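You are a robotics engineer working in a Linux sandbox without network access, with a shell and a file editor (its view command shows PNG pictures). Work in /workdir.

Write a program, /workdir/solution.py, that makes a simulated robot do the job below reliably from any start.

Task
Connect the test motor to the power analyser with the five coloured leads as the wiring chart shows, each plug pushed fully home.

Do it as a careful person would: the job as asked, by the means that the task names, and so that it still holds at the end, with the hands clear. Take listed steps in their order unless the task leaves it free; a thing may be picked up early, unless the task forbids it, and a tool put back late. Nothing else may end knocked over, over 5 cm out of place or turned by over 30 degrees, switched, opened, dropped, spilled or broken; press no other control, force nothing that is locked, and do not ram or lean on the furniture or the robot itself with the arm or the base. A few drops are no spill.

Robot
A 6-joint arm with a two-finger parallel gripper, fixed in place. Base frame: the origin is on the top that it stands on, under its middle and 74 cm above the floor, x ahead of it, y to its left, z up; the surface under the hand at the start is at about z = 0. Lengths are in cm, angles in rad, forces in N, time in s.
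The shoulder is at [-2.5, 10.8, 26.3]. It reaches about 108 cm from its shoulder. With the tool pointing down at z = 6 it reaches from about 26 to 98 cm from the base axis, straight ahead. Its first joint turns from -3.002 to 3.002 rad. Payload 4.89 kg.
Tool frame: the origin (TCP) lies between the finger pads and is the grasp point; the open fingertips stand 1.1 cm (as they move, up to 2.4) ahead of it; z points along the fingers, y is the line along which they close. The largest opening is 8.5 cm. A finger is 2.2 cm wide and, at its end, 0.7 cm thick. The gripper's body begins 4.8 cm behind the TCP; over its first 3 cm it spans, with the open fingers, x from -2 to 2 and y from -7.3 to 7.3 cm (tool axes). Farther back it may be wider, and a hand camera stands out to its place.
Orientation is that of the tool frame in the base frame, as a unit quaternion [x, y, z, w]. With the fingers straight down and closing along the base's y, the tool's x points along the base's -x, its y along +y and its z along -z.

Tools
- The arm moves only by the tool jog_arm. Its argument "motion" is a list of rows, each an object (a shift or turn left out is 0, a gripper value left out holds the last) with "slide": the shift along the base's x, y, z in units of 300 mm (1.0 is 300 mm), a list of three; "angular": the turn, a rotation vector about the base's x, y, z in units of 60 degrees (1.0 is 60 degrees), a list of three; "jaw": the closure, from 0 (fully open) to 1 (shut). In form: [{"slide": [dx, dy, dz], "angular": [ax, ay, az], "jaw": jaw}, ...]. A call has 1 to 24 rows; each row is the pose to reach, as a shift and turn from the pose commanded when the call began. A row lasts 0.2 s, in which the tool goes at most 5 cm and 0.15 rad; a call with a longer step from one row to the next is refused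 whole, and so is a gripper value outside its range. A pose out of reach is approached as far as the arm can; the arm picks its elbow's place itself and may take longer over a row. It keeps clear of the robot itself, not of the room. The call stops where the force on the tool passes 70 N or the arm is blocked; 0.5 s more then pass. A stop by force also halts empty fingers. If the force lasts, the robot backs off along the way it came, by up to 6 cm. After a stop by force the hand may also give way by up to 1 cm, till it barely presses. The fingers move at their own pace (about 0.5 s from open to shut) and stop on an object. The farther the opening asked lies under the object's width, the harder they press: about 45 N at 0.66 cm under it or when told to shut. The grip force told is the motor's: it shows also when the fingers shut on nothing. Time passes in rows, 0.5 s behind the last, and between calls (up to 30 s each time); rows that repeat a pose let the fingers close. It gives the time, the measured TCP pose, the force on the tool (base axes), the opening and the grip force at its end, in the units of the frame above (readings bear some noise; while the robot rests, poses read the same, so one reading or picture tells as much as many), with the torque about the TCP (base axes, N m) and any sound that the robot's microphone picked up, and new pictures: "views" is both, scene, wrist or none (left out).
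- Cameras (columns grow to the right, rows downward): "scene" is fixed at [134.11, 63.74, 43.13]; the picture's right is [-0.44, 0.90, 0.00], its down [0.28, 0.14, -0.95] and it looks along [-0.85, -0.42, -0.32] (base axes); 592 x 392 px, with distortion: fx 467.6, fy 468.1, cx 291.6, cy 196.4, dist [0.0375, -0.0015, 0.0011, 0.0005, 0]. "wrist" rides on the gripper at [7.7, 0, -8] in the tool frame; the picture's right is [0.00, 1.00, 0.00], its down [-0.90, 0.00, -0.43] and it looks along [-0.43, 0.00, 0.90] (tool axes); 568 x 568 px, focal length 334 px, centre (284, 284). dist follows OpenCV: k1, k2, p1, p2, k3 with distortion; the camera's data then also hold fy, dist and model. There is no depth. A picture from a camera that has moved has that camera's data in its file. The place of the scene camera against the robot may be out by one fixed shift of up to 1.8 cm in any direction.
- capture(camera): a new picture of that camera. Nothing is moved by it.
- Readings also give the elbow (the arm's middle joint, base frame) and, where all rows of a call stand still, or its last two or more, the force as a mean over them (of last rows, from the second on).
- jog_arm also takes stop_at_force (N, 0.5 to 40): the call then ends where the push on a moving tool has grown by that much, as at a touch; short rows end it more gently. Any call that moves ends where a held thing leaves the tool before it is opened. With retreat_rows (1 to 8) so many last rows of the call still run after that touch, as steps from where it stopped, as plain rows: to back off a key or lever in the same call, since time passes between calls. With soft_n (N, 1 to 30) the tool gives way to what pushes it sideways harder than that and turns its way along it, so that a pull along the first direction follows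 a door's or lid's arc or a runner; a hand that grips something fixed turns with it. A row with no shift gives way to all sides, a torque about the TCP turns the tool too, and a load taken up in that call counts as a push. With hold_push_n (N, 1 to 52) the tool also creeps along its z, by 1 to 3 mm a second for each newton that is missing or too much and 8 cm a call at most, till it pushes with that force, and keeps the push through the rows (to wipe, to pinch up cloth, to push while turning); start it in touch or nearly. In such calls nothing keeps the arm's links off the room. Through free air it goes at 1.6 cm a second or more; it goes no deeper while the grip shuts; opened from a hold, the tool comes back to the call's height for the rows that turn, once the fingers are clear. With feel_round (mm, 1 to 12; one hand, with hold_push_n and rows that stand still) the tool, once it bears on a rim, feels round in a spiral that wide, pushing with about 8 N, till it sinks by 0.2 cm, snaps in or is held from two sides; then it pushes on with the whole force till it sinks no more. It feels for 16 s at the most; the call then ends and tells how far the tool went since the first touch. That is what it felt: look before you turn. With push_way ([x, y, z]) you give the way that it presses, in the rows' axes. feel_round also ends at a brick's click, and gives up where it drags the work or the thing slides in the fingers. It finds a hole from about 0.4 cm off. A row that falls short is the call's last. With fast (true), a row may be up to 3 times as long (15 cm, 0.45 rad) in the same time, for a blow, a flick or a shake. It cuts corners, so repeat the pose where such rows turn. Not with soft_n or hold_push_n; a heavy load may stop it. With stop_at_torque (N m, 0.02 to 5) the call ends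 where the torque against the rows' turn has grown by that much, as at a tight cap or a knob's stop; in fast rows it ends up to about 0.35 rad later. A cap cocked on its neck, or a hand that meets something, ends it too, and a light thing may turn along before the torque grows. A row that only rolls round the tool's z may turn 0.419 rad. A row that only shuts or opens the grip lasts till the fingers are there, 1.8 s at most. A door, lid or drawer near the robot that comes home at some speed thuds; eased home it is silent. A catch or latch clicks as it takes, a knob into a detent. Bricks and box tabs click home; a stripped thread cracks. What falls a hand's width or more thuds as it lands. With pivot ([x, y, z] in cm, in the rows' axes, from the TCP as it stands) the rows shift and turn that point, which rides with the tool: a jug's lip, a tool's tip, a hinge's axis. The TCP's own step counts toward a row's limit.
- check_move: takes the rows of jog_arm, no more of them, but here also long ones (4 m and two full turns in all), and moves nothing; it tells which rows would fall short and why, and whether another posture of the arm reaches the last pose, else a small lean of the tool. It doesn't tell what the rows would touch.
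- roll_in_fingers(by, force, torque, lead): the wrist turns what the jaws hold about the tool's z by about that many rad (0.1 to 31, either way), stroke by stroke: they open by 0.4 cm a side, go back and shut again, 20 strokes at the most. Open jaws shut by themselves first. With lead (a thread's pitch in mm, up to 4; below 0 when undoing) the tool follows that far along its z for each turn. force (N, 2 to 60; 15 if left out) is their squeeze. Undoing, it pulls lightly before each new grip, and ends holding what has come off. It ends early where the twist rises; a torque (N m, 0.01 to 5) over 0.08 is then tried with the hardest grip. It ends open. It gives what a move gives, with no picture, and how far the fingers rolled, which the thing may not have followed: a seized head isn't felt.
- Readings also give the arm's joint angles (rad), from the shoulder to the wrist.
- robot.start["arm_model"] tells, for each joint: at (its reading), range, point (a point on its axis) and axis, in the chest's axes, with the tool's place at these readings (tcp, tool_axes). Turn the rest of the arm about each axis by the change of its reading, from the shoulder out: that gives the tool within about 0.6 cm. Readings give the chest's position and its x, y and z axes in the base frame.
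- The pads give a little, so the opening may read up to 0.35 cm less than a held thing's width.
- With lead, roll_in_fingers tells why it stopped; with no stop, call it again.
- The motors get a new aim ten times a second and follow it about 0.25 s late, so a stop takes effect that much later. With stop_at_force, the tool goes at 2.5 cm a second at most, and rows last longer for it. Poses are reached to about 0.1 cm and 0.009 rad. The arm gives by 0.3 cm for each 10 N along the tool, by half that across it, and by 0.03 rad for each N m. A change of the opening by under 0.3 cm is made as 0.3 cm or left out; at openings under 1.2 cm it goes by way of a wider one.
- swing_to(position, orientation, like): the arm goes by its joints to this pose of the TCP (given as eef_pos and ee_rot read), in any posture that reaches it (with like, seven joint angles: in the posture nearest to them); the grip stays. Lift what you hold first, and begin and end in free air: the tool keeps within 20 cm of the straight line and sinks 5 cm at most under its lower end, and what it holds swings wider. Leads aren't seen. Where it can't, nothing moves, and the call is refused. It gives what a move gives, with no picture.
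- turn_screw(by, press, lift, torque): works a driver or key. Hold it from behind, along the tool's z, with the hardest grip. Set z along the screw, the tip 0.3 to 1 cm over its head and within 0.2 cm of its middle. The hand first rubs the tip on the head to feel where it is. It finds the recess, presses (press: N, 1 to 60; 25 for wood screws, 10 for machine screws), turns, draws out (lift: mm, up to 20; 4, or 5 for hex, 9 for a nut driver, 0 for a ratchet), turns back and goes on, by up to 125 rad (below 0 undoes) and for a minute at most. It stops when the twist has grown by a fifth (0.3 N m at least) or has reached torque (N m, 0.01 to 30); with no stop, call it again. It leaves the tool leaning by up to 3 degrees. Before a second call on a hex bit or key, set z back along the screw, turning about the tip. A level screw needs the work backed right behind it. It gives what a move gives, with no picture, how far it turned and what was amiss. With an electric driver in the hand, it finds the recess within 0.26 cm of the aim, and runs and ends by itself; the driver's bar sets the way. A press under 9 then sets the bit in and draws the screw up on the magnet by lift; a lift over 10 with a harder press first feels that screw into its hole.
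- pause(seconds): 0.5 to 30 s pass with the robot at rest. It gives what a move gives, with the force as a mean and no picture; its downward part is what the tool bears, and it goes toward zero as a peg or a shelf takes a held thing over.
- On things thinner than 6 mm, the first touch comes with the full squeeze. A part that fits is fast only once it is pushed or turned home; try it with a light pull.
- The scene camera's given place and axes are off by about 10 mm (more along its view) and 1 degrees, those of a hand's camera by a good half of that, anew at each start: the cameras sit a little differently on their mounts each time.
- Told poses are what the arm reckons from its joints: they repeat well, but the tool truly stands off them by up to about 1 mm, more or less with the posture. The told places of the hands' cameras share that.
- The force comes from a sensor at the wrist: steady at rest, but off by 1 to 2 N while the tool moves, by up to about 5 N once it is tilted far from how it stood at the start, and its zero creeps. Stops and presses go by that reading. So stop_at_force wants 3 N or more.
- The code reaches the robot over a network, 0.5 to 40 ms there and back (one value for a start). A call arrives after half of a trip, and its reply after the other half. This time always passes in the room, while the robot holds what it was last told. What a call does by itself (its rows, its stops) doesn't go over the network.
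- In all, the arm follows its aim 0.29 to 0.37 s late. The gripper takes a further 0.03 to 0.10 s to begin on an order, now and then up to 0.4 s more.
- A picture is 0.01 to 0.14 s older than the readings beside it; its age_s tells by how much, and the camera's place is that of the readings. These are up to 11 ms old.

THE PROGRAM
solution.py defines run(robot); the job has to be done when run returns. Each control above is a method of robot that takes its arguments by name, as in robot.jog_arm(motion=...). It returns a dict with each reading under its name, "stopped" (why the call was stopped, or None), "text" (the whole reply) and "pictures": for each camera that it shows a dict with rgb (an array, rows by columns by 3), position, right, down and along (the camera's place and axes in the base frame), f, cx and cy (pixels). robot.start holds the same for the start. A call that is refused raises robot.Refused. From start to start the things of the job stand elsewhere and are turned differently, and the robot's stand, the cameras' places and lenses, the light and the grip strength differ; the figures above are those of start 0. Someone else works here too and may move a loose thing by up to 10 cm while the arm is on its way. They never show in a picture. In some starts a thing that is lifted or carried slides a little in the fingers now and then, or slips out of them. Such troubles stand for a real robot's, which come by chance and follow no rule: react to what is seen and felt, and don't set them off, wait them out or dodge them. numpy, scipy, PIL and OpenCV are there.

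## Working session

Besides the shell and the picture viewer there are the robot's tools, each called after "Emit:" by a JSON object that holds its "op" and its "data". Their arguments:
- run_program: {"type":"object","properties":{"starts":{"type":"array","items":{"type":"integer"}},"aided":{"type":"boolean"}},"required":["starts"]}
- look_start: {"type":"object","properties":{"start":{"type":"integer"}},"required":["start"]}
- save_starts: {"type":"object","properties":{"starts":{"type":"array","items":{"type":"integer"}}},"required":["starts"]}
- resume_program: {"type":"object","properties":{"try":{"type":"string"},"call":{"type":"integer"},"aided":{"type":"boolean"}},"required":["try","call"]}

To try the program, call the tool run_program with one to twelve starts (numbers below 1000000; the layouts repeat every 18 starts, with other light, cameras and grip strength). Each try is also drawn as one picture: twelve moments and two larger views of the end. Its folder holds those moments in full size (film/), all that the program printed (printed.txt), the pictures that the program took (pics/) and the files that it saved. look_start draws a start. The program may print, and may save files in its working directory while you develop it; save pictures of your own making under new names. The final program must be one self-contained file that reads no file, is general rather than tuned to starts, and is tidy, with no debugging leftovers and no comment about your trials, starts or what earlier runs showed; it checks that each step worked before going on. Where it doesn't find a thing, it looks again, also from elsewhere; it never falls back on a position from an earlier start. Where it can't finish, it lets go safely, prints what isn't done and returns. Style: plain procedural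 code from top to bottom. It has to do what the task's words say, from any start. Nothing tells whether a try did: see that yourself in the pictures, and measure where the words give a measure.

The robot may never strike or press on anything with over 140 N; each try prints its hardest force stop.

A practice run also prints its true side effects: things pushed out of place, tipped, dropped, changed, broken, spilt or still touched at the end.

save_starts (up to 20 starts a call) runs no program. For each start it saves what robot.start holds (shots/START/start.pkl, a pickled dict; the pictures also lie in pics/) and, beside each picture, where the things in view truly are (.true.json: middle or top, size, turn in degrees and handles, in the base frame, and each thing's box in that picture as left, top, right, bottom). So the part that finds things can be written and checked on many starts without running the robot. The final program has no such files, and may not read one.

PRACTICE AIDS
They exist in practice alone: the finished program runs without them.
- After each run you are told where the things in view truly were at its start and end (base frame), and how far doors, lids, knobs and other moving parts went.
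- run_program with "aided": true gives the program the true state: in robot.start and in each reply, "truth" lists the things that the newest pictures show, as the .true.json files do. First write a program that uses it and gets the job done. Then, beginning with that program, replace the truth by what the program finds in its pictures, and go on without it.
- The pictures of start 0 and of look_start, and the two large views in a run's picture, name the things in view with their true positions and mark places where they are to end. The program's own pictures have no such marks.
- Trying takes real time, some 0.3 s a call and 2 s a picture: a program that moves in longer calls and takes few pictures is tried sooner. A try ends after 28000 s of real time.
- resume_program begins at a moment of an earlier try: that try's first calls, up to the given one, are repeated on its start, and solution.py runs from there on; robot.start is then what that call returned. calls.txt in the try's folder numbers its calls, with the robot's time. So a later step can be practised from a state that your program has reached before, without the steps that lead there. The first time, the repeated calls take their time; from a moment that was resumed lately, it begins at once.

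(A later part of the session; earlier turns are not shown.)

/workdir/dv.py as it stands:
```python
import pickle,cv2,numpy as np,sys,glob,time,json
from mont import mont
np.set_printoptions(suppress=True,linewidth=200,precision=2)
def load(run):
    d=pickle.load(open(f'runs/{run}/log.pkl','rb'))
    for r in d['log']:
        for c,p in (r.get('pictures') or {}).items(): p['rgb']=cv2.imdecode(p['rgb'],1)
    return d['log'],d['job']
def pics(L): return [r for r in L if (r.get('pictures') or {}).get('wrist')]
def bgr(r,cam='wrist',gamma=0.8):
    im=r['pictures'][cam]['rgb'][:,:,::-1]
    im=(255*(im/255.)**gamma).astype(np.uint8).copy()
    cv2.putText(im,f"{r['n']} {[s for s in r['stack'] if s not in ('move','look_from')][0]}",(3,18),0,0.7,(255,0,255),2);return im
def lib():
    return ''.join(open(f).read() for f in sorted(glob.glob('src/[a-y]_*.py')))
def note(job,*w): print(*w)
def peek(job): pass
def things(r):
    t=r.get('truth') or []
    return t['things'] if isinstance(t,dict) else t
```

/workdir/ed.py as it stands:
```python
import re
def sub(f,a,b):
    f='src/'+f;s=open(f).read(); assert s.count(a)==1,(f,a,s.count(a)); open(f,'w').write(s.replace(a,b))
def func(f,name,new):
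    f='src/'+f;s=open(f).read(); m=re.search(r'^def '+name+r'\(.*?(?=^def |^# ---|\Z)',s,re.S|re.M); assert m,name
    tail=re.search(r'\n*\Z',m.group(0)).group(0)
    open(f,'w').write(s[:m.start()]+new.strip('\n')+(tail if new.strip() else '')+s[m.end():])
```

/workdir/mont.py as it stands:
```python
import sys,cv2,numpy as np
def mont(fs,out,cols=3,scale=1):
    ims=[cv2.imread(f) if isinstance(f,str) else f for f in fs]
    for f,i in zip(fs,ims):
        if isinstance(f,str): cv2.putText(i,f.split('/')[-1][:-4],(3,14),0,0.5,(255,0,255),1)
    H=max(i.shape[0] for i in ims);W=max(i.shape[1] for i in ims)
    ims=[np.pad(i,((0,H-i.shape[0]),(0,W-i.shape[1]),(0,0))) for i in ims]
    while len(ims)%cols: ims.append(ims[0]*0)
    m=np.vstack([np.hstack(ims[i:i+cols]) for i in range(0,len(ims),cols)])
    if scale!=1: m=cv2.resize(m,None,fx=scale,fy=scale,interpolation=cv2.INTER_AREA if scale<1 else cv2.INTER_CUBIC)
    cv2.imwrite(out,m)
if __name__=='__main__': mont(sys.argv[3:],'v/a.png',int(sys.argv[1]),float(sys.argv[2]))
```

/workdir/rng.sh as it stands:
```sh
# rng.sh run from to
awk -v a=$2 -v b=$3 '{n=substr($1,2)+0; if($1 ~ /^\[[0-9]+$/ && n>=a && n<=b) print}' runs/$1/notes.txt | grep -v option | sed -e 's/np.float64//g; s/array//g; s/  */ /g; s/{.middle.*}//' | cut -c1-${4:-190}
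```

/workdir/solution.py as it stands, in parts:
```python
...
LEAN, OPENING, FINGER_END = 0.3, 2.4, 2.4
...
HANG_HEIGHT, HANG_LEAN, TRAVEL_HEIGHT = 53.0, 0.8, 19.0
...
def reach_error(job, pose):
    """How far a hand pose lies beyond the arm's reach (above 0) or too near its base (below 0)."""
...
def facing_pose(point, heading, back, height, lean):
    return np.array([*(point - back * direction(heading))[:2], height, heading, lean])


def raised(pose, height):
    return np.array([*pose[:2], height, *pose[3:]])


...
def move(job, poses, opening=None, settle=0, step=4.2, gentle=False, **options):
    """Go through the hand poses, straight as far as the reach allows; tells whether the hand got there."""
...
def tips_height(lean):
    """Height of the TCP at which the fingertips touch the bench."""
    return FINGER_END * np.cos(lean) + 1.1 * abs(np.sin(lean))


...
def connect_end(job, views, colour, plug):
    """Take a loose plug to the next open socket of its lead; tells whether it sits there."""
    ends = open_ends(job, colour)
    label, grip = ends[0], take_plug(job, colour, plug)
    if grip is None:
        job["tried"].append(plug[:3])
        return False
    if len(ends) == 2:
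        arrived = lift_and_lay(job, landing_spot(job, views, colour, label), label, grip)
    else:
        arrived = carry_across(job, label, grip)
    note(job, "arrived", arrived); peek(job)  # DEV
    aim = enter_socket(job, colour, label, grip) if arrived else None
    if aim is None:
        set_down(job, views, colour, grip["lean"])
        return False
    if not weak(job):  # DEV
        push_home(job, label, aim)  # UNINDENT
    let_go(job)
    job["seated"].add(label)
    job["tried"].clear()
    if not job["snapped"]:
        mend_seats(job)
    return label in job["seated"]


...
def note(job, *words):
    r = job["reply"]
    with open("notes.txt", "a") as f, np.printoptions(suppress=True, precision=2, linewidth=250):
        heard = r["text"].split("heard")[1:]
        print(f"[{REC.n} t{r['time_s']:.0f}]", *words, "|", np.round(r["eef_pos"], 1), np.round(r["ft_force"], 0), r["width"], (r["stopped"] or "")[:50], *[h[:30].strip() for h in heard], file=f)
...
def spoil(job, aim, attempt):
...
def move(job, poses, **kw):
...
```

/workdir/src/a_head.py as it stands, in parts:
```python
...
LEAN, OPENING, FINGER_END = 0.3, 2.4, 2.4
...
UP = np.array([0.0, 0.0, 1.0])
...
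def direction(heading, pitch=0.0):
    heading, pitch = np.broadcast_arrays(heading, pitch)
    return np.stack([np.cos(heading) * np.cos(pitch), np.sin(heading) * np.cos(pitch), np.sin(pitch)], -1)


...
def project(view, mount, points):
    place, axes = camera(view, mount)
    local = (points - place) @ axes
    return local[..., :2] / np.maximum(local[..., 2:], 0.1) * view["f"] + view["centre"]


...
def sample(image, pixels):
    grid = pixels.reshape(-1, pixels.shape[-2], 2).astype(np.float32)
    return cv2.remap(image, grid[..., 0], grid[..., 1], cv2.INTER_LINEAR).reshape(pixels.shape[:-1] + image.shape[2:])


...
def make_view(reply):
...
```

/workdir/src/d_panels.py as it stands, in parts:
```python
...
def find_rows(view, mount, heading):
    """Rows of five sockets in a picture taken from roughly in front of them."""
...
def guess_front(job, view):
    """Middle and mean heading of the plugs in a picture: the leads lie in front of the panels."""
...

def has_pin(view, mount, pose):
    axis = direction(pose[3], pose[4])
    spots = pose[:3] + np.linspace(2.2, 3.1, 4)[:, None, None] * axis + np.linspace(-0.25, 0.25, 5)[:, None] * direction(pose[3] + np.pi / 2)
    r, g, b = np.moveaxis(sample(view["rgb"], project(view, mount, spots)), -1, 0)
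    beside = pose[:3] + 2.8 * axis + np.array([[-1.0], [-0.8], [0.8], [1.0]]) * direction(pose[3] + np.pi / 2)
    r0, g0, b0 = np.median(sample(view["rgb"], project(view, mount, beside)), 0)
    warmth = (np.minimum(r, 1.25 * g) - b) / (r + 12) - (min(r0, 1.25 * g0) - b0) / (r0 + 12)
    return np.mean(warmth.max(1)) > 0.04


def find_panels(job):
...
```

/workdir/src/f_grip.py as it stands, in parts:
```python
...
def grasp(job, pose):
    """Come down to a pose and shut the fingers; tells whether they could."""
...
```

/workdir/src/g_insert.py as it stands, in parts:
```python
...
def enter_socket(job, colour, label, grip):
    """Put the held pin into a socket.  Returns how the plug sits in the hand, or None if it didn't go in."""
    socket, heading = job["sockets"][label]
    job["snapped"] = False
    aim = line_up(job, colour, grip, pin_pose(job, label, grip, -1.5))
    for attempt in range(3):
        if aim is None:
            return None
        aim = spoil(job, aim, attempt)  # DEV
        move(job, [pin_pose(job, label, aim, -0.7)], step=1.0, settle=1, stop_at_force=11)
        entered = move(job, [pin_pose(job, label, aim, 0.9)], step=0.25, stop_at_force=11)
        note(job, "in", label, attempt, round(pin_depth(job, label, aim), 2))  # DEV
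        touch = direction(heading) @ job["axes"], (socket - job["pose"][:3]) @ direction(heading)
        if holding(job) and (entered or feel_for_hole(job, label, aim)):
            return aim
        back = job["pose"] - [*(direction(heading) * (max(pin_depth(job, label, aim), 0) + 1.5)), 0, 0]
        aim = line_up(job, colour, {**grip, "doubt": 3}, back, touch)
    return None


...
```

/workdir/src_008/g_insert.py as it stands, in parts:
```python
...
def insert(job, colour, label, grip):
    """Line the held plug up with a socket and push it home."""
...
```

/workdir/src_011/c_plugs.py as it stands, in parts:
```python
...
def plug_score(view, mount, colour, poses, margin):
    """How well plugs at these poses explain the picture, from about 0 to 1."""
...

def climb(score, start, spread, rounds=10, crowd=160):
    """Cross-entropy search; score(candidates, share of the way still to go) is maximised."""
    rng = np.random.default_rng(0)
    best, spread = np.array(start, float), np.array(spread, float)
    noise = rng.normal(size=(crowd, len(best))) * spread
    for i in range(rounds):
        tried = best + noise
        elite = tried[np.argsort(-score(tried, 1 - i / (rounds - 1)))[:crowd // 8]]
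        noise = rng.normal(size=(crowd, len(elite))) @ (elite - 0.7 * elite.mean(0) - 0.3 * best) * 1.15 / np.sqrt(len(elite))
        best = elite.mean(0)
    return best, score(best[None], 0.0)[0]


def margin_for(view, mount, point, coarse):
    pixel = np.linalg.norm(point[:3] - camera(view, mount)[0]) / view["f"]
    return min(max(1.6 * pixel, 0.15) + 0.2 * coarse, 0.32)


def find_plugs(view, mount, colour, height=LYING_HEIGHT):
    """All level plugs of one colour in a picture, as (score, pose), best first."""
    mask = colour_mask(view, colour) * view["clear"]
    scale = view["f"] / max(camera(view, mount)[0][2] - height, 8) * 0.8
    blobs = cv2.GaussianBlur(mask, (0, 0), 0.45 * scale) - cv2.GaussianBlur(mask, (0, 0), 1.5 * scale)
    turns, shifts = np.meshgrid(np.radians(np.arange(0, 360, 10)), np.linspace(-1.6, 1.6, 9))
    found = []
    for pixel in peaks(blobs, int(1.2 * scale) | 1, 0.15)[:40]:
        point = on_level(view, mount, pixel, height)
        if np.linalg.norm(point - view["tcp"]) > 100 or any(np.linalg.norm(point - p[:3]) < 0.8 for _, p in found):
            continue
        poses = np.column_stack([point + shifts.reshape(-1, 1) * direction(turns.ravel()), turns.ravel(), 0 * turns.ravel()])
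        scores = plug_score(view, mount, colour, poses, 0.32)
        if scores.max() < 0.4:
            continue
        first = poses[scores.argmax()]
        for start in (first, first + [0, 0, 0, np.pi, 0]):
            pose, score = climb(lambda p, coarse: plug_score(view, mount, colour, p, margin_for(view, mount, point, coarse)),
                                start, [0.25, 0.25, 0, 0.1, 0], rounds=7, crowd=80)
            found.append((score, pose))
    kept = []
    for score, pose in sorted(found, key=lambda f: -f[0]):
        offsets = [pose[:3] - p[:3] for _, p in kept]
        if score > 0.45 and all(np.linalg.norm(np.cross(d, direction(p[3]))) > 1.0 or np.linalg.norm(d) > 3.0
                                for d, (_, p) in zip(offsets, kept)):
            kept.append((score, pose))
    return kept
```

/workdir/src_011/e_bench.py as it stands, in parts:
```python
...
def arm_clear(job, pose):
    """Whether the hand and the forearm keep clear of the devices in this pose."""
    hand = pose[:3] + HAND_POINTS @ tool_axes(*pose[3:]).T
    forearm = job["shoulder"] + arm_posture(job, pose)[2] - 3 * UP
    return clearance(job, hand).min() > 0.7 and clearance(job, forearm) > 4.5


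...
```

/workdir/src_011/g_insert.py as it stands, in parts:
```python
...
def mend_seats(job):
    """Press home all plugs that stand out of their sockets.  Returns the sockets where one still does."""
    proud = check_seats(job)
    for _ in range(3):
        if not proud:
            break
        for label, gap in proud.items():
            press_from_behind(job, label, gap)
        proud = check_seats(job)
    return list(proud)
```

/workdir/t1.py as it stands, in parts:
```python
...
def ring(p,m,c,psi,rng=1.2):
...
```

Emit:
{"op": "run_program", "data": {"starts": [36,47,53,49,25,27], "aided": true}}

```text
start 36: the program ran to its end; ended at 1399 s after 469 calls; force stops 0; side effects: none; picture: runs/013_start36/film.png
truly, at the start (base frame, cm): yellow lead middle [46.6, 40.7, 0.3]; yellow plug middle [49.8, 28.5, 0.6], turned -179.0 degrees; yellow plug middle [43.8, 28.4, 0.6], turned -179.0 degrees; green lead middle [79.6, 39.8, 0.4]; green plug middle [86.6, 29.0, 0.6], turned -158.0 degrees; green plug middle [81.2, 27.6, 0.6], turned -162.0 degrees; red lead middle [55.2, 40.6, 0.3]; red plug middle [62.3, 30.1, 0.6], turned -159.0 degrees; red plug middle [56.7, 28.0, 0.6], turned -159.0 degrees; blue lead middle [31.8, 36.6, 0.3]; blue plug middle [33.1, 24.0, 0.6], turned 172.0 degrees; blue plug middle [27.2, 24.8, 0.6], turned 172.0 degrees; black lead middle [76.9, 40.7, 0.5]; black plug middle [74.1, 28.1, 0.7], turned 154.0 degrees; black plug middle [68.8, 31.4, 0.6], turned 155.0 degrees; wiring chart middle [63.6, -14.4, 20.8], turned 177.0 degrees
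truly, at the end (base frame, cm): yellow lead middle [63.1, 25.2, 2.6]; yellow plug middle [79.7, 18.2, 4.6], turned -179.0 degrees; yellow plug middle [46.5, 18.2, 4.6], turned 180.0 degrees; green lead middle [59.5, 25.4, 3.8]; green plug middle [76.1, 18.2, 4.6], turned 46.0 degrees; green plug middle [42.9, 18.2, 4.6], turned -1.0 degrees; red lead middle [55.8, 23.7, 4.0]; red plug middle [72.5, 18.2, 4.6], turned 1.0 degrees; red plug middle [39.3, 18.2, 4.6], turned -1.0 degrees; blue lead middle [59.5, 29.2, 2.0]; blue plug middle [68.9, 18.2, 4.6], turned -180.0 degrees; blue plug middle [50.1, 18.2, 4.6], turned 180.0 degrees; black lead middle [59.7, 30.1, 2.7]; black plug middle [65.3, 18.2, 4.6], turned -180.0 degrees; black plug middle [53.7, 18.2, 4.6], turned -180.0 degrees
All ten plugs are home.

start 47: the program ran to its end; ended at 1044 s after 372 calls; force stops 0; side effects: none; picture: runs/013_start47/film.png
truly, at the start (base frame, cm): yellow lead middle [36.5, 34.3, 0.3]; yellow plug middle [41.4, 22.7, 0.6], turned -171.0 degrees; yellow plug middle [35.4, 21.7, 0.6], turned -171.0 degrees; green lead middle [68.3, 37.4, 0.3]; green plug middle [77.1, 28.3, 0.6], turned -150.0 degrees; green plug middle [72.0, 25.2, 0.6], turned -150.0 degrees; red lead middle [56.8, 32.8, 0.3]; red plug middle [52.7, 20.6, 0.6], turned 147.0 degrees; red plug middle [47.9, 24.1, 0.6], turned 152.0 degrees; blue lead middle [15.6, 29.3, 0.3]; blue plug middle [22.8, 19.0, 0.6], turned -159.0 degrees; blue plug middle [17.3, 16.8, 0.6], turned -159.0 degrees; black lead middle [60.0, 36.5, 0.4]; black plug middle [66.0, 25.3, 0.6], turned -165.0 degrees; black plug middle [60.2, 23.7, 0.7], turned -165.0 degrees; wiring chart middle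 [43.4, -17.1, 20.8], turned 175.0 degrees
truly, at the end (base frame, cm): yellow lead middle [52.9, 20.3, 2.5]; yellow plug middle [69.7, 13.2, 4.6], turned -179.0 degrees; yellow plug middle [36.5, 13.2, 4.6], turned 180.0 degrees; green lead middle [49.3, 20.1, 4.5]; green plug middle [32.9, 13.2, 4.6], turned 180.0 degrees; green plug middle [66.1, 13.2, 4.6], turned -67.0 degrees; red lead middle [45.9, 20.6, 3.4]; red plug middle [29.3, 13.2, 4.6], turned -1.0 degrees; red plug middle [62.5, 13.2, 4.6], turned 0.0 degrees; blue lead middle [49.5, 23.6, 3.3]; blue plug middle [58.9, 13.2, 4.6], turned 172.0 degrees; blue plug middle [40.1, 13.2, 4.6], turned 0.0 degrees; black lead middle [48.6, 23.7, 2.1]; black plug middle [43.7, 13.2, 4.6], turned 144.0 degrees; black plug middle [55.3, 13.2, 4.6], turned -180.0 degrees
All ten plugs are home.

start 53: the program ran to its end; ended at 1191 s after 422 calls; force stops 2, the hardest at 70 N; side effects: none; picture: runs/013_start53/film.png
truly, at the start (base frame, cm): yellow lead middle [41.7, 35.7, 0.3]; yellow plug middle [46.5, 24.1, 0.6], turned -171.0 degrees; yellow plug middle [40.6, 23.1, 0.6], turned -171.0 degrees; green lead middle [87.7, 24.0, 0.3]; green plug middle [88.0, 11.4, 0.6], turned 168.0 degrees; green plug middle [82.1, 12.7, 0.6], turned 168.0 degrees; red lead middle [59.6, 37.2, 0.4]; red plug middle [57.6, 24.7, 0.6], turned 160.0 degrees; red plug middle [52.1, 27.0, 0.6], turned 156.0 degrees; blue lead middle [15.2, 21.4, 0.3]; blue plug middle [22.7, 11.2, 0.6], turned -157.0 degrees; blue plug middle [17.2, 8.9, 0.6], turned -157.0 degrees; black lead middle [67.4, 35.6, 0.4]; black plug middle [73.3, 24.3, 0.6], turned -166.0 degrees; black plug middle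 [67.5, 22.9, 0.6], turned -168.0 degrees
truly, at the end (base frame, cm): yellow lead middle [58.1, 20.3, 2.7]; yellow plug middle [74.7, 13.2, 4.6], turned -179.0 degrees; yellow plug middle [41.5, 13.2, 4.6], turned 179.0 degrees; green lead middle [54.4, 20.5, 3.5]; green plug middle [37.9, 13.2, 4.6], turned 180.0 degrees; green plug middle [71.1, 13.2, 4.6], turned 1.0 degrees; red lead middle [50.9, 20.0, 4.0]; red plug middle [67.5, 13.2, 4.6], turned 0.0 degrees; red plug middle [34.3, 13.2, 4.6], turned 0.0 degrees; blue lead middle [56.1, 22.6, 3.6]; blue plug middle [45.1, 13.2, 4.6], turned 180.0 degrees; blue plug middle [63.9, 13.2, 4.6], turned -179.0 degrees; black lead middle [54.6, 24.2, 2.7]; black plug middle [48.7, 13.2, 4.6], turned 180.0 degrees; black plug middle [60.3, 13.2, 4.6], turned -30.0 degrees
All ten plugs are home.

start 49: the program ran to its end; ended at 1367 s after 456 calls; force stops 0; side effects: none; picture: runs/013_start49/film.png
truly, at the start (base frame, cm): yellow lead middle [50.0, 33.6, 0.3]; yellow plug middle [51.6, 21.1, 0.6], turned 174.0 degrees; yellow plug middle [45.6, 21.7, 0.6], turned 174.0 degrees; green lead middle [89.4, 22.5, 0.3]; green plug middle [92.8, 10.3, 0.6], turned -178.0 degrees; green plug middle [86.8, 10.1, 0.6], turned -178.0 degrees; red lead middle [62.0, 28.0, 0.3]; red plug middle [62.4, 15.4, 0.6], turned 168.0 degrees; red plug middle [56.5, 16.6, 0.6], turned 168.0 degrees; blue lead middle [33.4, 28.0, 0.3]; blue plug middle [30.1, 15.8, 0.6], turned 151.0 degrees; blue plug middle [24.8, 18.7, 0.6], turned 151.0 degrees; black lead middle [75.1, 36.7, 0.3]; black plug middle [75.2, 24.0, 0.6], turned 167.0 degrees; black plug middle [69.4, 25.4, 0.6], turned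 167.0 degrees; wiring chart middle [62.2, -17.8, 20.8], turned 175.0 degrees
truly, at the end (base frame, cm): yellow lead middle [63.1, 20.7, 3.7]; yellow plug middle [79.7, 13.2, 4.6], turned -180.0 degrees; yellow plug middle [46.5, 13.2, 4.6], turned 180.0 degrees; green lead middle [59.6, 20.2, 3.0]; green plug middle [42.9, 13.2, 4.6], turned 180.0 degrees; green plug middle [76.1, 13.2, 4.6], turned -16.0 degrees; red lead middle [55.8, 19.1, 4.0]; red plug middle [72.5, 13.2, 4.6], turned 1.0 degrees; red plug middle [39.3, 13.2, 4.6], turned -1.0 degrees; blue lead middle [59.7, 24.3, 2.0]; blue plug middle [68.9, 13.2, 4.6], turned -180.0 degrees; blue plug middle [50.1, 13.2, 4.6], turned 180.0 degrees; black lead middle [59.2, 24.5, 3.7]; black plug middle [53.7, 13.2, 4.6], turned 180.0 degrees; black plug middle [65.3, 13.2, 4.6], turned 0.0 degrees
All ten plugs are home.

start 25: the program ran to its end; ended at 1100 s after 405 calls; force stops 0; side effects: none; picture: runs/013_start25/film.png
truly, at the start (base frame, cm): yellow lead middle [39.9, 38.0, 0.3]; yellow plug middle [40.9, 25.4, 0.6], turned 171.0 degrees; yellow plug middle [35.0, 26.3, 0.6], turned 171.0 degrees; green lead middle [81.6, 30.1, 0.3]; green plug middle [77.2, 18.2, 0.6], turned 146.0 degrees; green plug middle [72.2, 21.6, 0.6], turned 146.0 degrees; red lead middle [48.6, 40.0, 0.3]; red plug middle [52.1, 27.9, 0.6], turned -178.0 degrees; red plug middle [46.1, 27.6, 0.6], turned -178.0 degrees; blue lead middle [20.3, 25.2, 0.3]; blue plug middle [16.7, 13.1, 0.6], turned 150.0 degrees; blue plug middle [11.5, 16.2, 0.6], turned 150.0 degrees; black lead middle [69.1, 42.8, 0.3]; black plug middle [66.0, 30.6, 0.6], turned 152.0 degrees; black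 plug middle [60.7, 33.4, 0.6], turned 152.0 degrees
truly, at the end (base frame, cm): yellow lead middle [52.9, 24.1, 3.6]; yellow plug middle [36.5, 18.2, 4.6], turned 179.0 degrees; yellow plug middle [69.7, 18.2, 4.6], turned -179.0 degrees; green lead middle [49.7, 24.7, 2.8]; green plug middle [66.1, 18.2, 4.6], turned -180.0 degrees; green plug middle [32.9, 18.2, 4.6], turned 179.0 degrees; red lead middle [45.9, 25.5, 3.0]; red plug middle [62.5, 18.2, 4.6], turned -180.0 degrees; red plug middle [29.3, 18.2, 4.6], turned 180.0 degrees; blue lead middle [49.9, 27.9, 4.1]; blue plug middle [40.1, 18.2, 4.6], turned 0.0 degrees; blue plug middle [58.9, 18.2, 4.6], turned 124.0 degrees; black lead middle [50.5, 28.8, 3.1]; black plug middle [55.3, 18.2, 4.6], turned 33.0 degrees; black plug middle [43.7, 18.2, 4.6], turned 0.0 degrees; wiring chart middle [56.3, -13.2, 20.8], turned 179.0 degrees
All ten plugs are home.

start 27: the program ran to its end; ended at 1264 s after 461 calls; force stops 0; side effects: none; picture: runs/013_start27/film.png
truly, at the start (base frame, cm): yellow lead middle [79.7, -37.7, 0.3]; yellow plug middle [70.5, -29.0, 0.6], turned 33.0 degrees; yellow plug middle [75.5, -25.7, 0.6], turned 33.0 degrees; green lead middle [30.1, -48.0, 0.2]; green plug middle [32.3, -35.5, 0.6], turned -24.0 degrees; green plug middle [37.8, -37.9, 0.6], turned -24.0 degrees; red lead middle [57.5, -39.4, 0.3]; red plug middle [53.7, -27.3, 0.6], turned 4.0 degrees; red plug middle [59.6, -26.9, 0.6], turned 4.0 degrees; blue lead middle [89.0, -28.0, 0.3]; blue plug middle [92.2, -15.7, 0.6], turned -28.0 degrees; blue plug middle [97.5, -18.6, 0.6], turned -28.0 degrees; black lead middle [47.5, -33.1, 0.3]; black plug middle [38.8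, -23.9, 0.6], turned 30.0 degrees; black plug middle [44.0, -20.9, 0.6], turned 30.0 degrees
truly, at the end (base frame, cm): yellow lead middle [57.0, -25.5, 2.7]; yellow plug middle [40.3, -18.2, 4.6], turned 0.0 degrees; yellow plug middle [73.5, -18.2, 4.6], turned -1.0 degrees; green lead middle [60.7, -25.4, 5.6]; green plug middle [77.1, -18.2, 4.6], turned 179.0 degrees; green plug middle [43.9, -18.2, 4.6], turned 1.0 degrees; red lead middle [64.1, -25.5, 2.9]; red plug middle [47.5, -18.2, 4.6], turned 0.0 degrees; red plug middle [80.7, -18.2, 4.6], turned 0.0 degrees; blue lead middle [61.0, -28.7, 3.6]; blue plug middle [69.9, -18.2, 4.6], turned -179.0 degrees; blue plug middle [51.1, -18.2, 4.6], turned 0.0 degrees; black lead middle [62.0, -29.4, 2.1]; black plug middle [54.7, -18.2, 4.6], turned 0.0 degrees; black plug middle [66.3, -18.2, 4.6], turned 0.0 degrees
All ten plugs are home.
```

```bash
cd /workdir && python3 sm.py '013_start53' '013_start36' | cut -c1-900; python3 - <<'E'
import pickle,numpy as np,glob
for d in sorted(glob.glob('runs/013*')):
    L=pickle.load(open(d+'/log.pkl','rb'))['log']
    for i,r in enumerate(L):
        F=np.linalg.norm(r.get('ft_force',[0,0,0]))
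        st=r.get('stopped')
        kw=r['call'][1]
        if (st and 'stop_at_force' not in kw and 'feel_round' not in kw) or F>58 or (st and 'limit' in st) or 'give_way' in r['stack']:
            print(d[5:],r['n'],r['stack'],np.round(r['eef_pos'],2),r['ft_force'],r['width'],r.get('gripper_force'),(st or '')[:90])
E
```

```text
013_start53  |14 red DROPh  |29 yel A  |50 yel DROPc  |64 yel U  |82 gre DROPh  |96 bla GUARD  |117 bla DROPc  |130 bla FRAME  |148 red DROPl  |163 gre B  |184 gre DROPc  |197 gre nopin laid  |211 gre V  |229 red DROPl  |246 red C  |266 red DROPc  |280 red hit  |289 red- w0.24 drag  |301 red W  |318 blu- w0.24  |328 blu- w0.27  |338 blu- w0.24 spread  |353 blu DROPh  |367 blu COM  |387 blu DROPc  |401 blu N
013_start36  |14 red DROPh  |29 yel A  |50 yel DROPc  |64 yel U  |84 gre DROPh  |99 blu COM  |120 blu DROPc  |133 blu N  |152 gre DROPl  |169 bla hit  |178 red hit  |187 gre B  |207 gre DROPc  |221 gre V  |239 bla hit  |248 red hit  |259 bla hit  |271 red- nopinch  |274 red DROPh  |289 bla hit  |297 bla hit  |308 red C  |329 red DROPc  |342 red W!0.42 F1.3  |364 bla hit  |372 bla hit  |385 bla- w0.59 spread  |398 bla DROPl  |415 bla GUARD  |435 bla DROPc  |449 bla FRAME
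013_start25 250 ['move', 'move', 'give_way', 'let_go'] [55.59 19.82  7.06] [-0.4, -2.0, 0.2] 2.37 0.1 
013_start27 455 ['move', 'move', 'give_way', 'let_go'] [ 66.34 -20.14   6.86] [-0.1, -0.8, 0.6] 2.37 0.1 
013_start47 210 ['move', 'move', 'give_way', 'let_go'] [21.57 35.52  9.01] [-0.6, 0.6, 1.3] 2.36 0.0 
013_start53 323 ['move', 'move', 'grasp', 'pinch_cable'] [18.62 21.37  2.69] [0.5, 1.1, 0.5] 0.24 32.0 stopped in row 3: the force on the tool passed its limit at 70 N (the readings are from af
013_start53 333 ['move', 'move', 'grasp', 'pinch_cable'] [17.91 23.85  2.67] [-0.3, 1.7, 1.7] 0.27 32.5 stopped in row 3: the force on the tool passed its limit at 70 N (the readings are from af
```

```bash
cd /workdir && sh rng.sh 013_start53 318 345 | grep -v seat; sh rng.sh 013_start25 246 252; sh rng.sh 013_start27 452 457; python3 - <<'E'
from dv import *
L,J=load('013_start53')
for r in L[318:326]+L[330:334]+L[339:345]:
    if 'eef_pos' in r: print(r['n'],r['stack'][2:],np.round(r['eef_pos'],2),r['ft_force'],r['ft_torque'],r['width'],r['gripper_force'],(r.get('stopped') or '')[:50])
print([r for r in L if r['n']==323][0]['text'][:900])
for run,ns in (('013_start25',(248,249,250)),('013_start27',(453,454,455))):
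  L2,_=load(run)
  for r in L2:
    if r['n'] in ns: print(r['n'],r['stack'][2:],np.round(r['eef_pos'],2),r['ft_force'],r['width'],(r.get('stopped') or '')[:50])
ims=[bgr(r) for r in pics(L) if r['n'] in (319,329,339)]
mont(ims,'v/a.png',3,1)
E
```

```text
[318 t886] ROUND blue None 8 | [36.6 19.4 39.9] [ 1. -0. -0.] 2.4 
[318 t886] pinch blue 12 [18.68 21.12 0.25 1.92] | [36.6 19.4 39.9] [ 1. -0. -0.] 2.4 
[322 t895] down [-0.01 0.01 0.04 -6.28 0.01] | [18.6 21.3 2.6] [-0. 0. 1.] 2.4 
[323 t896] shut False | [18.6 21.4 2.7] [0. 1. 0.] 0.24 stopped in row 3: the force on the tool passed its
[328 t910] ROUND blue None 8 | [78.6 17.4 40. ] [ 0. -0. -0.] 2.43 
[328 t910] pinch blue 20 [17.96 23.77 0.25 1.92] | [78.6 17.4 40. ] [ 0. -0. -0.] 2.43 
[332 t920] down [-0.03 0.06 0.06 -6.29 0.01] | [17.9 23.8 2.6] [0. 0. 1.] 2.43 
[333 t921] shut False | [17.9 23.8 2.7] [-0. 2. 2.] 0.27 stopped in row 3: the force on the tool passed its
[338 t935] ROUND blue None 8 | [76.6 23.4 40. ] [ 1. -0. -0.] 2.35 
[338 t935] pinch blue 18 [10.72 23.91 0.25 1.92] | [76.6 23.4 40. ] [ 1. -0. -0.] 2.35 
[342 t945] down [-0.01 0.03 0.04 -6.29 -0. ] | [10.7 24. 2.6] [ 0. 1. -1.] 2.35 
[343 t946] shut True | [10.7 24. 2.6] [0. 1. 1.] 0.24 
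[343 t946] spread [74.6 26. 0. ] | [10.7 24. 2.6] [0. 1. 1.] 0.24 
[246 t672] push 2.19 False | [55.3 19. 7. ] [ 1. 19. -3.] 1.28 
[247 t674] push 2.62 True | [55.3 18.6 7. ] [ 1. 19. -3.] 1.28 : snap
[249 t676] giveway | [55.3 18.5 7. ] [ 2. 9. -2.] 2.37 
[452 t1245] push 2.11 True | [ 66.3 -19.1 6.9] [ -1. -25. -3.] 1.27 
[454 t1248] giveway | [ 66.3 -18.9 6.8] [ 0. -11. -2.] 2.37 
[457 t1255] seat U 0.88 0.02 | [ 47.5 -15.4 19. ] [-1. -0. 2.] 2.37 
[457 t1255] seat V 0.86 0.0 | [ 47.5 -15.4 19. ] [-1. -0. 2.] 2.37 
[457 t1255] seat W 0.93 0.02 | [ 47.5 -15.4 19. ] [-1. -0. 2.] 2.37 
[457 t1255] seat N 0.9 0.04 | [ 47.5 -15.4 19. ] [-1. -0. 2.] 2.37 
[457 t1255] seat FRAME 0.92 -0.02 | [ 47.5 -15.4 19. ] [-1. -0. 2.] 2.37 
319 ['look_from', 'look_down'] [26.04 26.33 19.07] [0.4, 0.8, -0.7] [-0.13, 0.06, 0.0] 2.4 0.0 
320 ['come_down', 'grasp'] [18.74 21.26  6.83] [-0.5, 1.0, -0.9] [-0.17, -0.11, 0.0] 2.4 0.0 
321 ['come_down', 'grasp'] [18.62 21.26  3.5 ] [-0.3, 0.9, -0.9] [-0.15, -0.07, 0.0] 2.4 0.0 
322 ['come_down', 'grasp'] [18.65 21.28  2.61] [-0.3, 0.3, 1.4] [-0.18, -0.04, -0.01] 2.4 0.1 
323 ['grasp', 'pinch_cable'] [18.62 21.37  2.69] [0.5, 1.1, 0.5] [-0.16, 0.0, -0.06] 0.24 32.0 stopped in row 3: the force on the tool passed its
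324 ['let_go', 'pinch_cable'] [18.66 21.39  2.64] [-0.3, 0.6, -1.2] [-0.12, -0.09, -0.01] 2.43 0.0 
325 ['let_go', 'pinch_cable'] [18.28 22.24 14.03] [-0.1, 0.9, -0.9] [-0.17, -0.04, -0.03] 2.43 0.1 
326 ['look_from', 'look_down'] [26.97 31.42 39.97] [0.1, 0.7, -1.4] [-0.14, 0.0, -0.02] 2.43 0.0 
331 ['come_down', 'grasp'] [17.93 23.68  3.45] [-0.2, 1.1, -0.5] [-0.16, -0.06, -0.01] 2.43 0.1 
332 ['come_down', 'grasp'] [17.9  23.77  2.63] [0.2, 0.4, 1.4] [-0.18, -0.03, 0.0] 2.43 0.1 
333 ['grasp', 'pinch_cable'] [17.91 23.85  2.67] [-0.3, 1.7, 1.7] [-0.12, -0.02, -0.01] 0.27 32.5 stopped in row 3: the force on the tool passed its
334 ['let_go', 'pinch_cable'] [17.91 23.85  2.66] [0.0, 1.2, -0.6] [-0.17, -0.02, -0.02] 2.35 0.0 
340 ['come_down', 'grasp'] [10.68 23.91  6.87] [-0.2, 1.3, -0.7] [-0.2, -0.07, -0.01] 2.35 0.1 
341 ['come_down', 'grasp'] [10.7  24.02  3.48] [-0.2, 0.9, -0.6] [-0.13, -0.05, -0.01] 2.35 0.1 
342 ['come_down', 'grasp'] [10.69 24.02  2.61] [0.0, 0.9, -1.0] [-0.16, -0.04, -0.02] 2.35 0.0 
343 ['grasp', 'pinch_cable'] [10.68 24.03  2.65] [0.1, 1.2, 0.9] [-0.17, -0.04, -0.03] 0.24 31.5 
344 ['hoist', 'spread_out'] [17.34 42.51 52.94] [0.6, 1.1, -1.0] [-0.17, 0.08, -0.04] 0.24 31.9 
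345 ['hoist', 'spread_out'] [76.87 26.09 53.03] [-0.5, 0.9, 0.1] [-0.09, 0.0, -0.12] 0.24 32.1 
time_s: 896.0
eef_pos: [18.62, 21.37, 2.69]
ee_rot: [0.566, 0.81, -0.085, 0.124]
ft_force: [0.5, 1.1, 0.5]
mean force: [-1.43, 2.54, 7.54]
ft_torque: [-0.16, 0.0, -0.06]
width: 0.24
gripper_force: 32.0
joint angles: [0.761, 0.354, 0.0, 2.737, 2.969, 1.848, 1.997]
elbow: [16.21, 10.7, 66.2]
joints allow a turn about the tool's z of: [1.047, -5.061]
chest position: [0.01, -0.0, 26.29]
chest axes: [[1.0, 0.0, 0.0001], [0.0, 1.0, 0.0001], [-0.0001, -0.0001, 1.0]]
stops so far: 1, the hardest at 70 N
stopped in row 3: the force on the tool passed its limit at 70 N (the readings are from after the stop); the commanded pose is now the measured one
248 ['work_on_a_lead', 'connect_leads'] [55.32 18.6   7.03] [-0.3, 10.3, -2.5] 1.28 
249 ['let_go', 'connect_end'] [55.28 18.54  7.04] [1.7, 9.2, -2.4] 2.37 
250 ['give_way', 'let_go'] [55.59 19.82  7.06] [-0.4, -2.0, 0.2] 2.37 
453 ['work_on_a_lead', 'connect_leads'] [ 66.32 -19.12   6.85] [-0.7, -15.7, -1.7] 1.27 
454 ['let_go', 'connect_end'] [ 66.3  -18.94   6.84] [0.2, -11.4, -1.8] 2.37 
455 ['give_way', 'let_go'] [ 66.34 -20.14   6.86] [-0.1, -0.8, 0.6] 2.37 
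```

View /workdir/v/a.png

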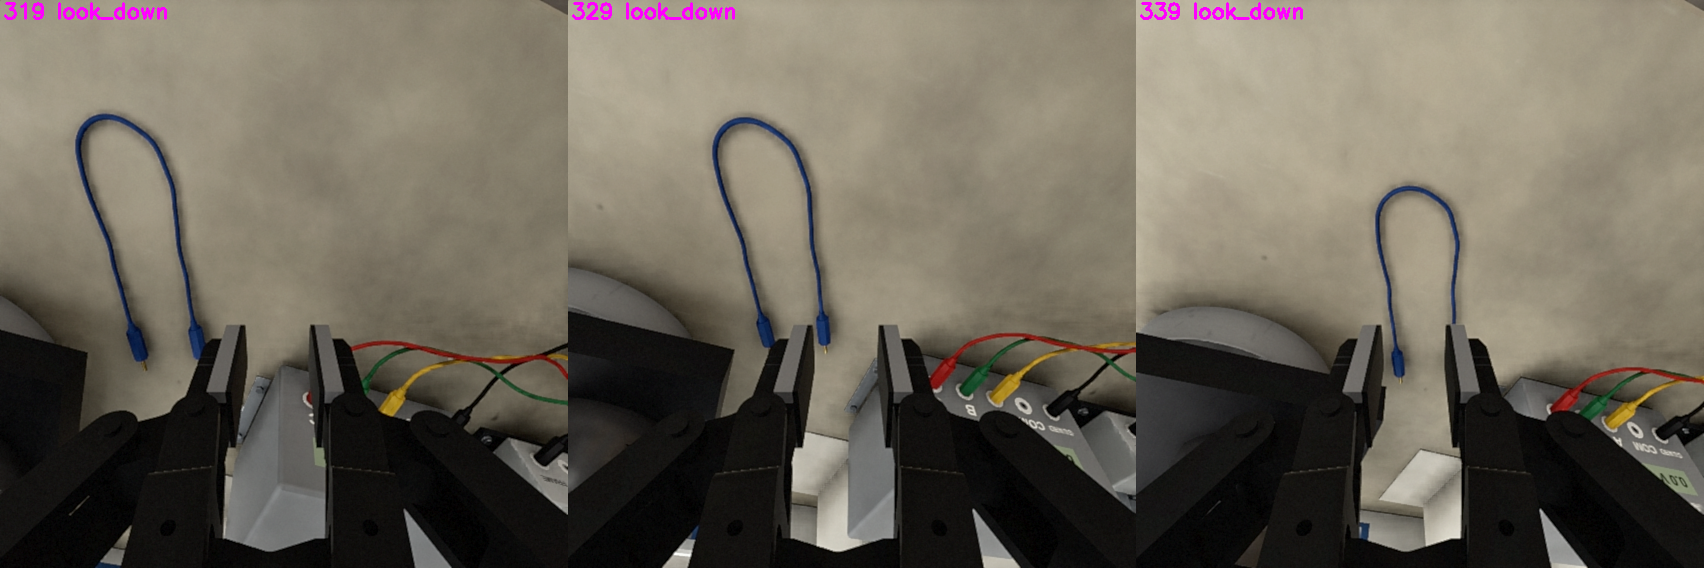

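```bash
cd /workdir && grep -n "come_down" src/*.py; python3 - <<'E'
from ed import *
func('f_grip.py','come_down','')
func('f_grip.py','grasp','''def grasp(job, pose):
    """Lower the open fingers to a pose and shut them, just clear of what they rest on; tells whether they got there."""
    if not move(job, [raised(pose, TRAVEL_HEIGHT), raised(pose, 12), raised(pose, pose[2] + 4.3)], opening=OPENING):
        return False
    unloaded = job["reply"]["ft_force"][2]
    if move(job, [raised(pose, pose[2] + 0.9)], stop_at_force=6):
        move(job, [pose], step=0.3, settle=1, stop_at_force=4)
    note(job, "down", (job["pose"] - pose).round(2))  # DEV
    if job["pose"][2] > pose[2] + 0.25:
        return False
    resting = max(job["reply"]["ft_force"][2] - unloaded, 0)
    if job["reply"]["stopped"] or resting > 1.2:
        move(job, [raised(job["pose"], job["pose"][2] + 0.05 + 0.02 * min(resting, 4))])
    shut = move(job, [job["pose"]], opening=0, settle=2)  # DEV
    note(job, "shut", shut)  # DEV
    return shut  # DEV
    return move(job, [job["pose"]], opening=0, settle=2)
''')
E
cat > final.py <<'E'
import glob,re
src=''.join(open(f).read() for f in sorted(glob.glob('/workdir/src/[a-y]_*.py')))
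out=[]
for l in src.split('\n'):
    if l.rstrip().endswith('# DEV'): continue
    if '# UNINDENT' in l: l=l[4:].replace('  # UNINDENT','')
    out.append(l)
s=re.sub(r'\n{4,}','\n\n\n','\n'.join(out)).rstrip('\n')+'\n'
open('/workdir/solution.py','w').write(s)
E
python3 final.py; python3 -m py_compile solution.py; python3 -m pyflakes solution.py 2>&1 | head; grep -nE "note\(|peek|spoil|weak|force_drag|audit|globals|DEV|UNINDENT|open\(" solution.py; python3 - <<'E'
import ast,re
s=open('/workdir/solution.py').read()
t=ast.parse(s)
names=[n.name for n in t.body if isinstance(n,ast.FunctionDef)]+[x.id for n in t.body if isinstance(n,ast.Assign) for tt in n.targets for x in ast.walk(tt) if isinstance(x,ast.Name)]
print('unused',[n for n in names if len(re.findall(r'\b'+n+r'\b',s))<2])
import builtins
for f in t.body:
    if isinstance(f,ast.FunctionDef):
        st={x.id for x in ast.walk(f) if isinstance(x,ast.Name) and isinstance(x.ctx,ast.Store)}|{a.arg for x in ast.walk(f) if isinstance(x,ast.arguments) for a in x.args+[q for q in (x.vararg,x.kwarg) if q]}|{x.name for x in ast.walk(f) if isinstance(x,(ast.FunctionDef,ast.ExceptHandler))}
        ld={x.id for x in ast.walk(f) if isinstance(x,ast.Name) and isinstance(x.ctx,ast.Load)}
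        u=st-ld-{'_',f.name}
        if u: print('unused local',f.name,u)
        m=ld-st-set(names)-set(dir(builtins))-{'np','cv2','Rotation','least_squares'}
        if m: print('undefined',f.name,m)
print(len(s.split('\n')),max(len(l) for l in s.split('\n')),sum(len(l)>120 for l in s.split('\n')))
E
grep -n "^def grasp" -B6 -A34 solution.py
```

```text
src/f_grip.py:26:def come_down(job, pose):
src/f_grip.py:38:    if not come_down(job, pose):
python3.13: No module named pyflakes
unused ['run']
undefined look_from {'opening'}
unused local enter_socket {'attempt'}
1113 141 11
607-            if hand_fits(job, pose):
608-                plans.append((2 * ramp(mess, 0.2, 0.6) + 0.5 * abs(shift + 0.3) + 2 * (lean - LEAN), pose))
609-                break
610-    return min(plans, key=lambda plan: plan[0], default=None)
611-
612-
613:def grasp(job, pose):
614-    """Lower the open fingers to a pose and shut them, just clear of what they rest on; tells whether they got there."""
615-    if not move(job, [raised(pose, TRAVEL_HEIGHT), raised(pose, 12), raised(pose, pose[2] + 4.3)], opening=OPENING):
616-        return False
617-    unloaded = job["reply"]["ft_force"][2]
618-    if move(job, [raised(pose, pose[2] + 0.9)], stop_at_force=6):
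619-        move(job, [pose], step=0.3, settle=1, stop_at_force=4)
620-    if job["pose"][2] > pose[2] + 0.25:
621-        return False
622-    resting = max(job["reply"]["ft_force"][2] - unloaded, 0)
623-    if job["reply"]["stopped"] or resting > 1.2:
624-        move(job, [raised(job["pose"], job["pose"][2] + 0.05 + 0.02 * min(resting, 4))])
625-    return move(job, [job["pose"]], opening=0, settle=2)
626-
627-
628-def give_way(job):
629-    """Slacken a cable that pulls the hand sideways."""
630-    for _ in range(5):
631-        pull = np.array(job["reply"]["ft_force"]) * [1, 1, 0]
632-        if np.linalg.norm(pull) < 7:
633-            return
634-        move(job, [job["pose"] + [*(1.5 * unit(pull)), 0, 0]], settle=1, stop_at_force=20)
635-
636-
637-def let_go(job):
638-    """Open the fingers and take them up and a little back, without pulling at a cable that has caught on them."""
639-    move(job, [job["pose"]], opening=OPENING, settle=1)
640-    for _ in range(8):
641-        give_way(job)
642-        above = job["pose"] + [*(5 * UP - direction(job["pose"][3])), 0, 0]
643-        if move(job, [above, raised(above, max(above[2], 14))], stop_at_force=8):
644-            return
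645-
646-
647-def holding(job):
```

```bash
cd /workdir && awk 'length>120{print FILENAME":"FNR": "$0}' src/[a-y]_*.py | grep -v '# DEV'
```

```text
src/a_head.py:106:             "f": picture["f"], "centre": np.array([picture["cx"], picture["cy"]]), "tcp": np.array(reply["eef_pos"], float),
src/c_plugs.py:75:         noise = rng.normal(size=(crowd, len(elite))) @ (elite - 0.7 * elite.mean(0) - 0.3 * best) * 1.15 / np.sqrt(len(elite))
src/c_plugs.py:96:         poses = np.column_stack([point + shifts.reshape(-1, 1) * direction(turns.ravel()), turns.ravel(), 0 * turns.ravel()])
src/c_plugs.py:102:             pose, score = climb(lambda p, coarse: plug_score(view, mount, colour, p, margin_for(view, mount, point, coarse)),
src/d_panels.py:9:     patch = sample(view["grey"], project(view, mount, centre + steps[None, :, None] * rightward + steps[:, None, None] * UP))
src/d_panels.py:12:     match = cv2.matchTemplate(patch, ring.astype(np.float32), cv2.TM_CCOEFF_NORMED, mask=(radius < 1.15).astype(np.float32))
src/d_panels.py:16:     fine = [np.clip(0.5 * (a - c) / min(a - 2 * b + c, -1e-6), -1, 1) for a, b, c in (match[i - 1:i + 2, j], match[i, j - 1:j + 2])]
src/d_panels.py:91:     spots = pose[:3] + np.linspace(2.2, 3.1, 4)[:, None, None] * axis + np.linspace(-0.25, 0.25, 5)[:, None] * direction(pose[3] + np.pi / 2)
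src/e_bench.py:35:     return reach_error(job, pose) == 0 and abs(reach_error(job, raised(pose, TRAVEL_HEIGHT))) < 5 and arm_clear(job, pose)
src/e_bench.py:93:     """Pictures from high above that together show all the bench in front of the panels, after a setback from elsewhere."""
src/h_carry.py:129:             pose = facing_pose(place[:3], heading, FINGER_END * np.sin(lean) - 0.8 * (lean > 0), tips_height(lean) - 0.05, lean)
```

```bash
cd /workdir && python3 - <<'E'
from ed import *
sub('a_head.py','''            "f": picture["f"], "centre": np.array([picture["cx"], picture["cy"]]), "tcp": np.array(reply["eef_pos"], float),
            "tool": Rotation''','''            "f": picture["f"], "centre": np.array([picture["cx"], picture["cy"]]),
            "tcp": np.array(reply["eef_pos"], float), "tool": Rotation''')
sub('c_plugs.py','''        noise = rng.normal(size=(crowd, len(elite))) @ (elite - 0.7 * elite.mean(0) - 0.3 * best) * 1.15 / np.sqrt(len(elite))
''','''        scatter = elite - 0.7 * elite.mean(0) - 0.3 * best
        noise = rng.normal(size=(crowd, len(elite))) @ scatter * 1.15 / np.sqrt(len(elite))
''')
sub('c_plugs.py','''    turns, shifts = np.meshgrid(np.radians(np.arange(0, 360, 10)), np.linspace(-1.6, 1.6, 9))
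''','''    turns, shifts = (grid.ravel() for grid in np.meshgrid(np.radians(np.arange(0, 360, 10)), np.linspace(-1.6, 1.6, 9)))
''')
sub('c_plugs.py','''np.column_stack([point + shifts.reshape(-1, 1) * direction(turns.ravel()), turns.ravel(), 0 * turns.ravel()])''',
 '''np.column_stack([point + shifts[:, None] * direction(turns), turns, np.zeros_like(turns)])''')
sub('c_plugs.py','''            pose, score = climb(lambda p, coarse: plug_score(view, mount, colour, p, margin_for(view, mount, point, coarse)),
                                start, [0.25, 0.25, 0, 0.1, 0], rounds=7, crowd=80)
''','''            pose, score = climb(
                lambda tried, coarse: plug_score(view, mount, colour, tried, margin_for(view, mount, point, coarse)),
                start, [0.25, 0.25, 0, 0.1, 0])
''')
sub('c_plugs.py','def climb(score, start, spread, rounds=10, crowd=160):','def climb(score, start, spread, rounds=7, crowd=80):')
sub('d_panels.py','''    patch = sample(view["grey"], project(view, mount, centre + steps[None, :, None] * rightward + steps[:, None, None] * UP))
''','''    grid = centre + steps[None, :, None] * rightward + steps[:, None, None] * UP
    patch = sample(view["grey"], project(view, mount, grid))
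''')
sub('d_panels.py','''    match = cv2.matchTemplate(patch, ring.astype(np.float32), cv2.TM_CCOEFF_NORMED, mask=(radius < 1.15).astype(np.float32))
''','''    disc = (radius < 1.15).astype(np.float32)
    match = cv2.matchTemplate(patch, ring.astype(np.float32), cv2.TM_CCOEFF_NORMED, mask=disc)
''')
sub('d_panels.py',''', -1, 1) for a, b, c in (match[i - 1:i + 2, j]''',''', -1, 1)
            for a, b, c in (match[i - 1:i + 2, j]''')
func('d_panels.py','has_pin','''def has_pin(view, mount, pose):
    """Whether a brass streak shows ahead of a plug's body."""
    axis, side = direction(pose[3], pose[4]), direction(pose[3] + np.pi / 2)
    spots = pose[:3] + np.linspace(2.2, 3.1, 4)[:, None, None] * axis + np.linspace(-0.25, 0.25, 5)[:, None] * side
    r, g, b = np.moveaxis(sample(view["rgb"], project(view, mount, spots)), -1, 0)
    beside = pose[:3] + 2.8 * axis + np.array([[-1.0], [-0.8], [0.8], [1.0]]) * side
    r0, g0, b0 = np.median(sample(view["rgb"], project(view, mount, beside)), 0)
    warmth = (np.minimum(r, 1.25 * g) - b) / (r + 12) - (min(r0, 1.25 * g0) - b0) / (r0 + 12)
    return np.mean(warmth.max(1)) > 0.04
''')
sub('e_bench.py','''    return reach_error(job, pose) == 0 and abs(reach_error(job, raised(pose, TRAVEL_HEIGHT))) < 5 and arm_clear(job, pose)
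''','''    in_reach = reach_error(job, pose) == 0 and abs(reach_error(job, raised(pose, TRAVEL_HEIGHT))) < 5
    return in_reach and arm_clear(job, pose)
''')
sub('e_bench.py','Pictures from high above that together show all the bench in front of the panels, after a setback from elsewhere.','Pictures from high above of all the bench in front of the panels; after a setback, from other places.')
sub('h_carry.py','''            pose = facing_pose(place[:3], heading, FINGER_END * np.sin(lean) - 0.8 * (lean > 0), tips_height(lean) - 0.05, lean)
''','''            back = FINGER_END * np.sin(lean) - 0.8 * (lean > 0)
            pose = facing_pose(place[:3], heading, back, tips_height(lean) - 0.05, lean)
''')
sub('g_insert.py','for attempt in range(3):','for _ in range(3):')
sub('g_insert.py','aim = spoil(job, aim, attempt)','aim = spoil(job, aim, _)')
sub('g_insert.py','note(job, "in", label, attempt,','note(job, "in", label, _,')
E
grep -n "climb(" src/*.py; python3 final.py; awk 'length>120{print FNR": "$0}' solution.py; python3 - <<'E'
import sys; sys.path.insert(0,'/workdir')
from dv import *
import solution as S
L,J=load('013_start53')
r=pics(L)[1];v=S.make_view(r);job={'mount':np.zeros(6)}
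print(S.guess_front(job,v))
r=pics(L)[2];v=S.make_view(r);print(S.find_rows(v,np.zeros(6),-1.57))
E
rm -rf src_014; cp -r src src_014; cp solution.py final_014.py
```

```text
src/c_plugs.py:67:def climb(score, start, spread, rounds=7, crowd=80):
src/c_plugs.py:103:            pose, score = climb(
107:             "tcp": np.array(reply["eef_pos"], float), "tool": Rotation.from_matrix(axes @ CAMERA_AXES_IN_TOOL.T).as_matrix()}
(array([54.7 , 23.42,  0.65]), np.float64(-1.5373675711489865))
[array([41.31, 11.97,  4.57,  4.71]), array([67.22, 11.97,  4.57,  4.71])]
```

```bash
cd /workdir && python3 - <<'E'
from ed import *
sub('a_head.py','''np.array(reply["eef_pos"], float), "tool": Rotation''','''np.array(reply["eef_pos"], float),
            "tool": Rotation''')
E
python3 final.py; python3 -m py_compile solution.py; awk 'length>120{print FNR": "$0}' solution.py; rm -rf src_014; cp -r src src_014; cp solution.py final_014.py; md5sum solution.py
```

```text
75c5e137a3efc7a9262328add1e03270  solution.py
```

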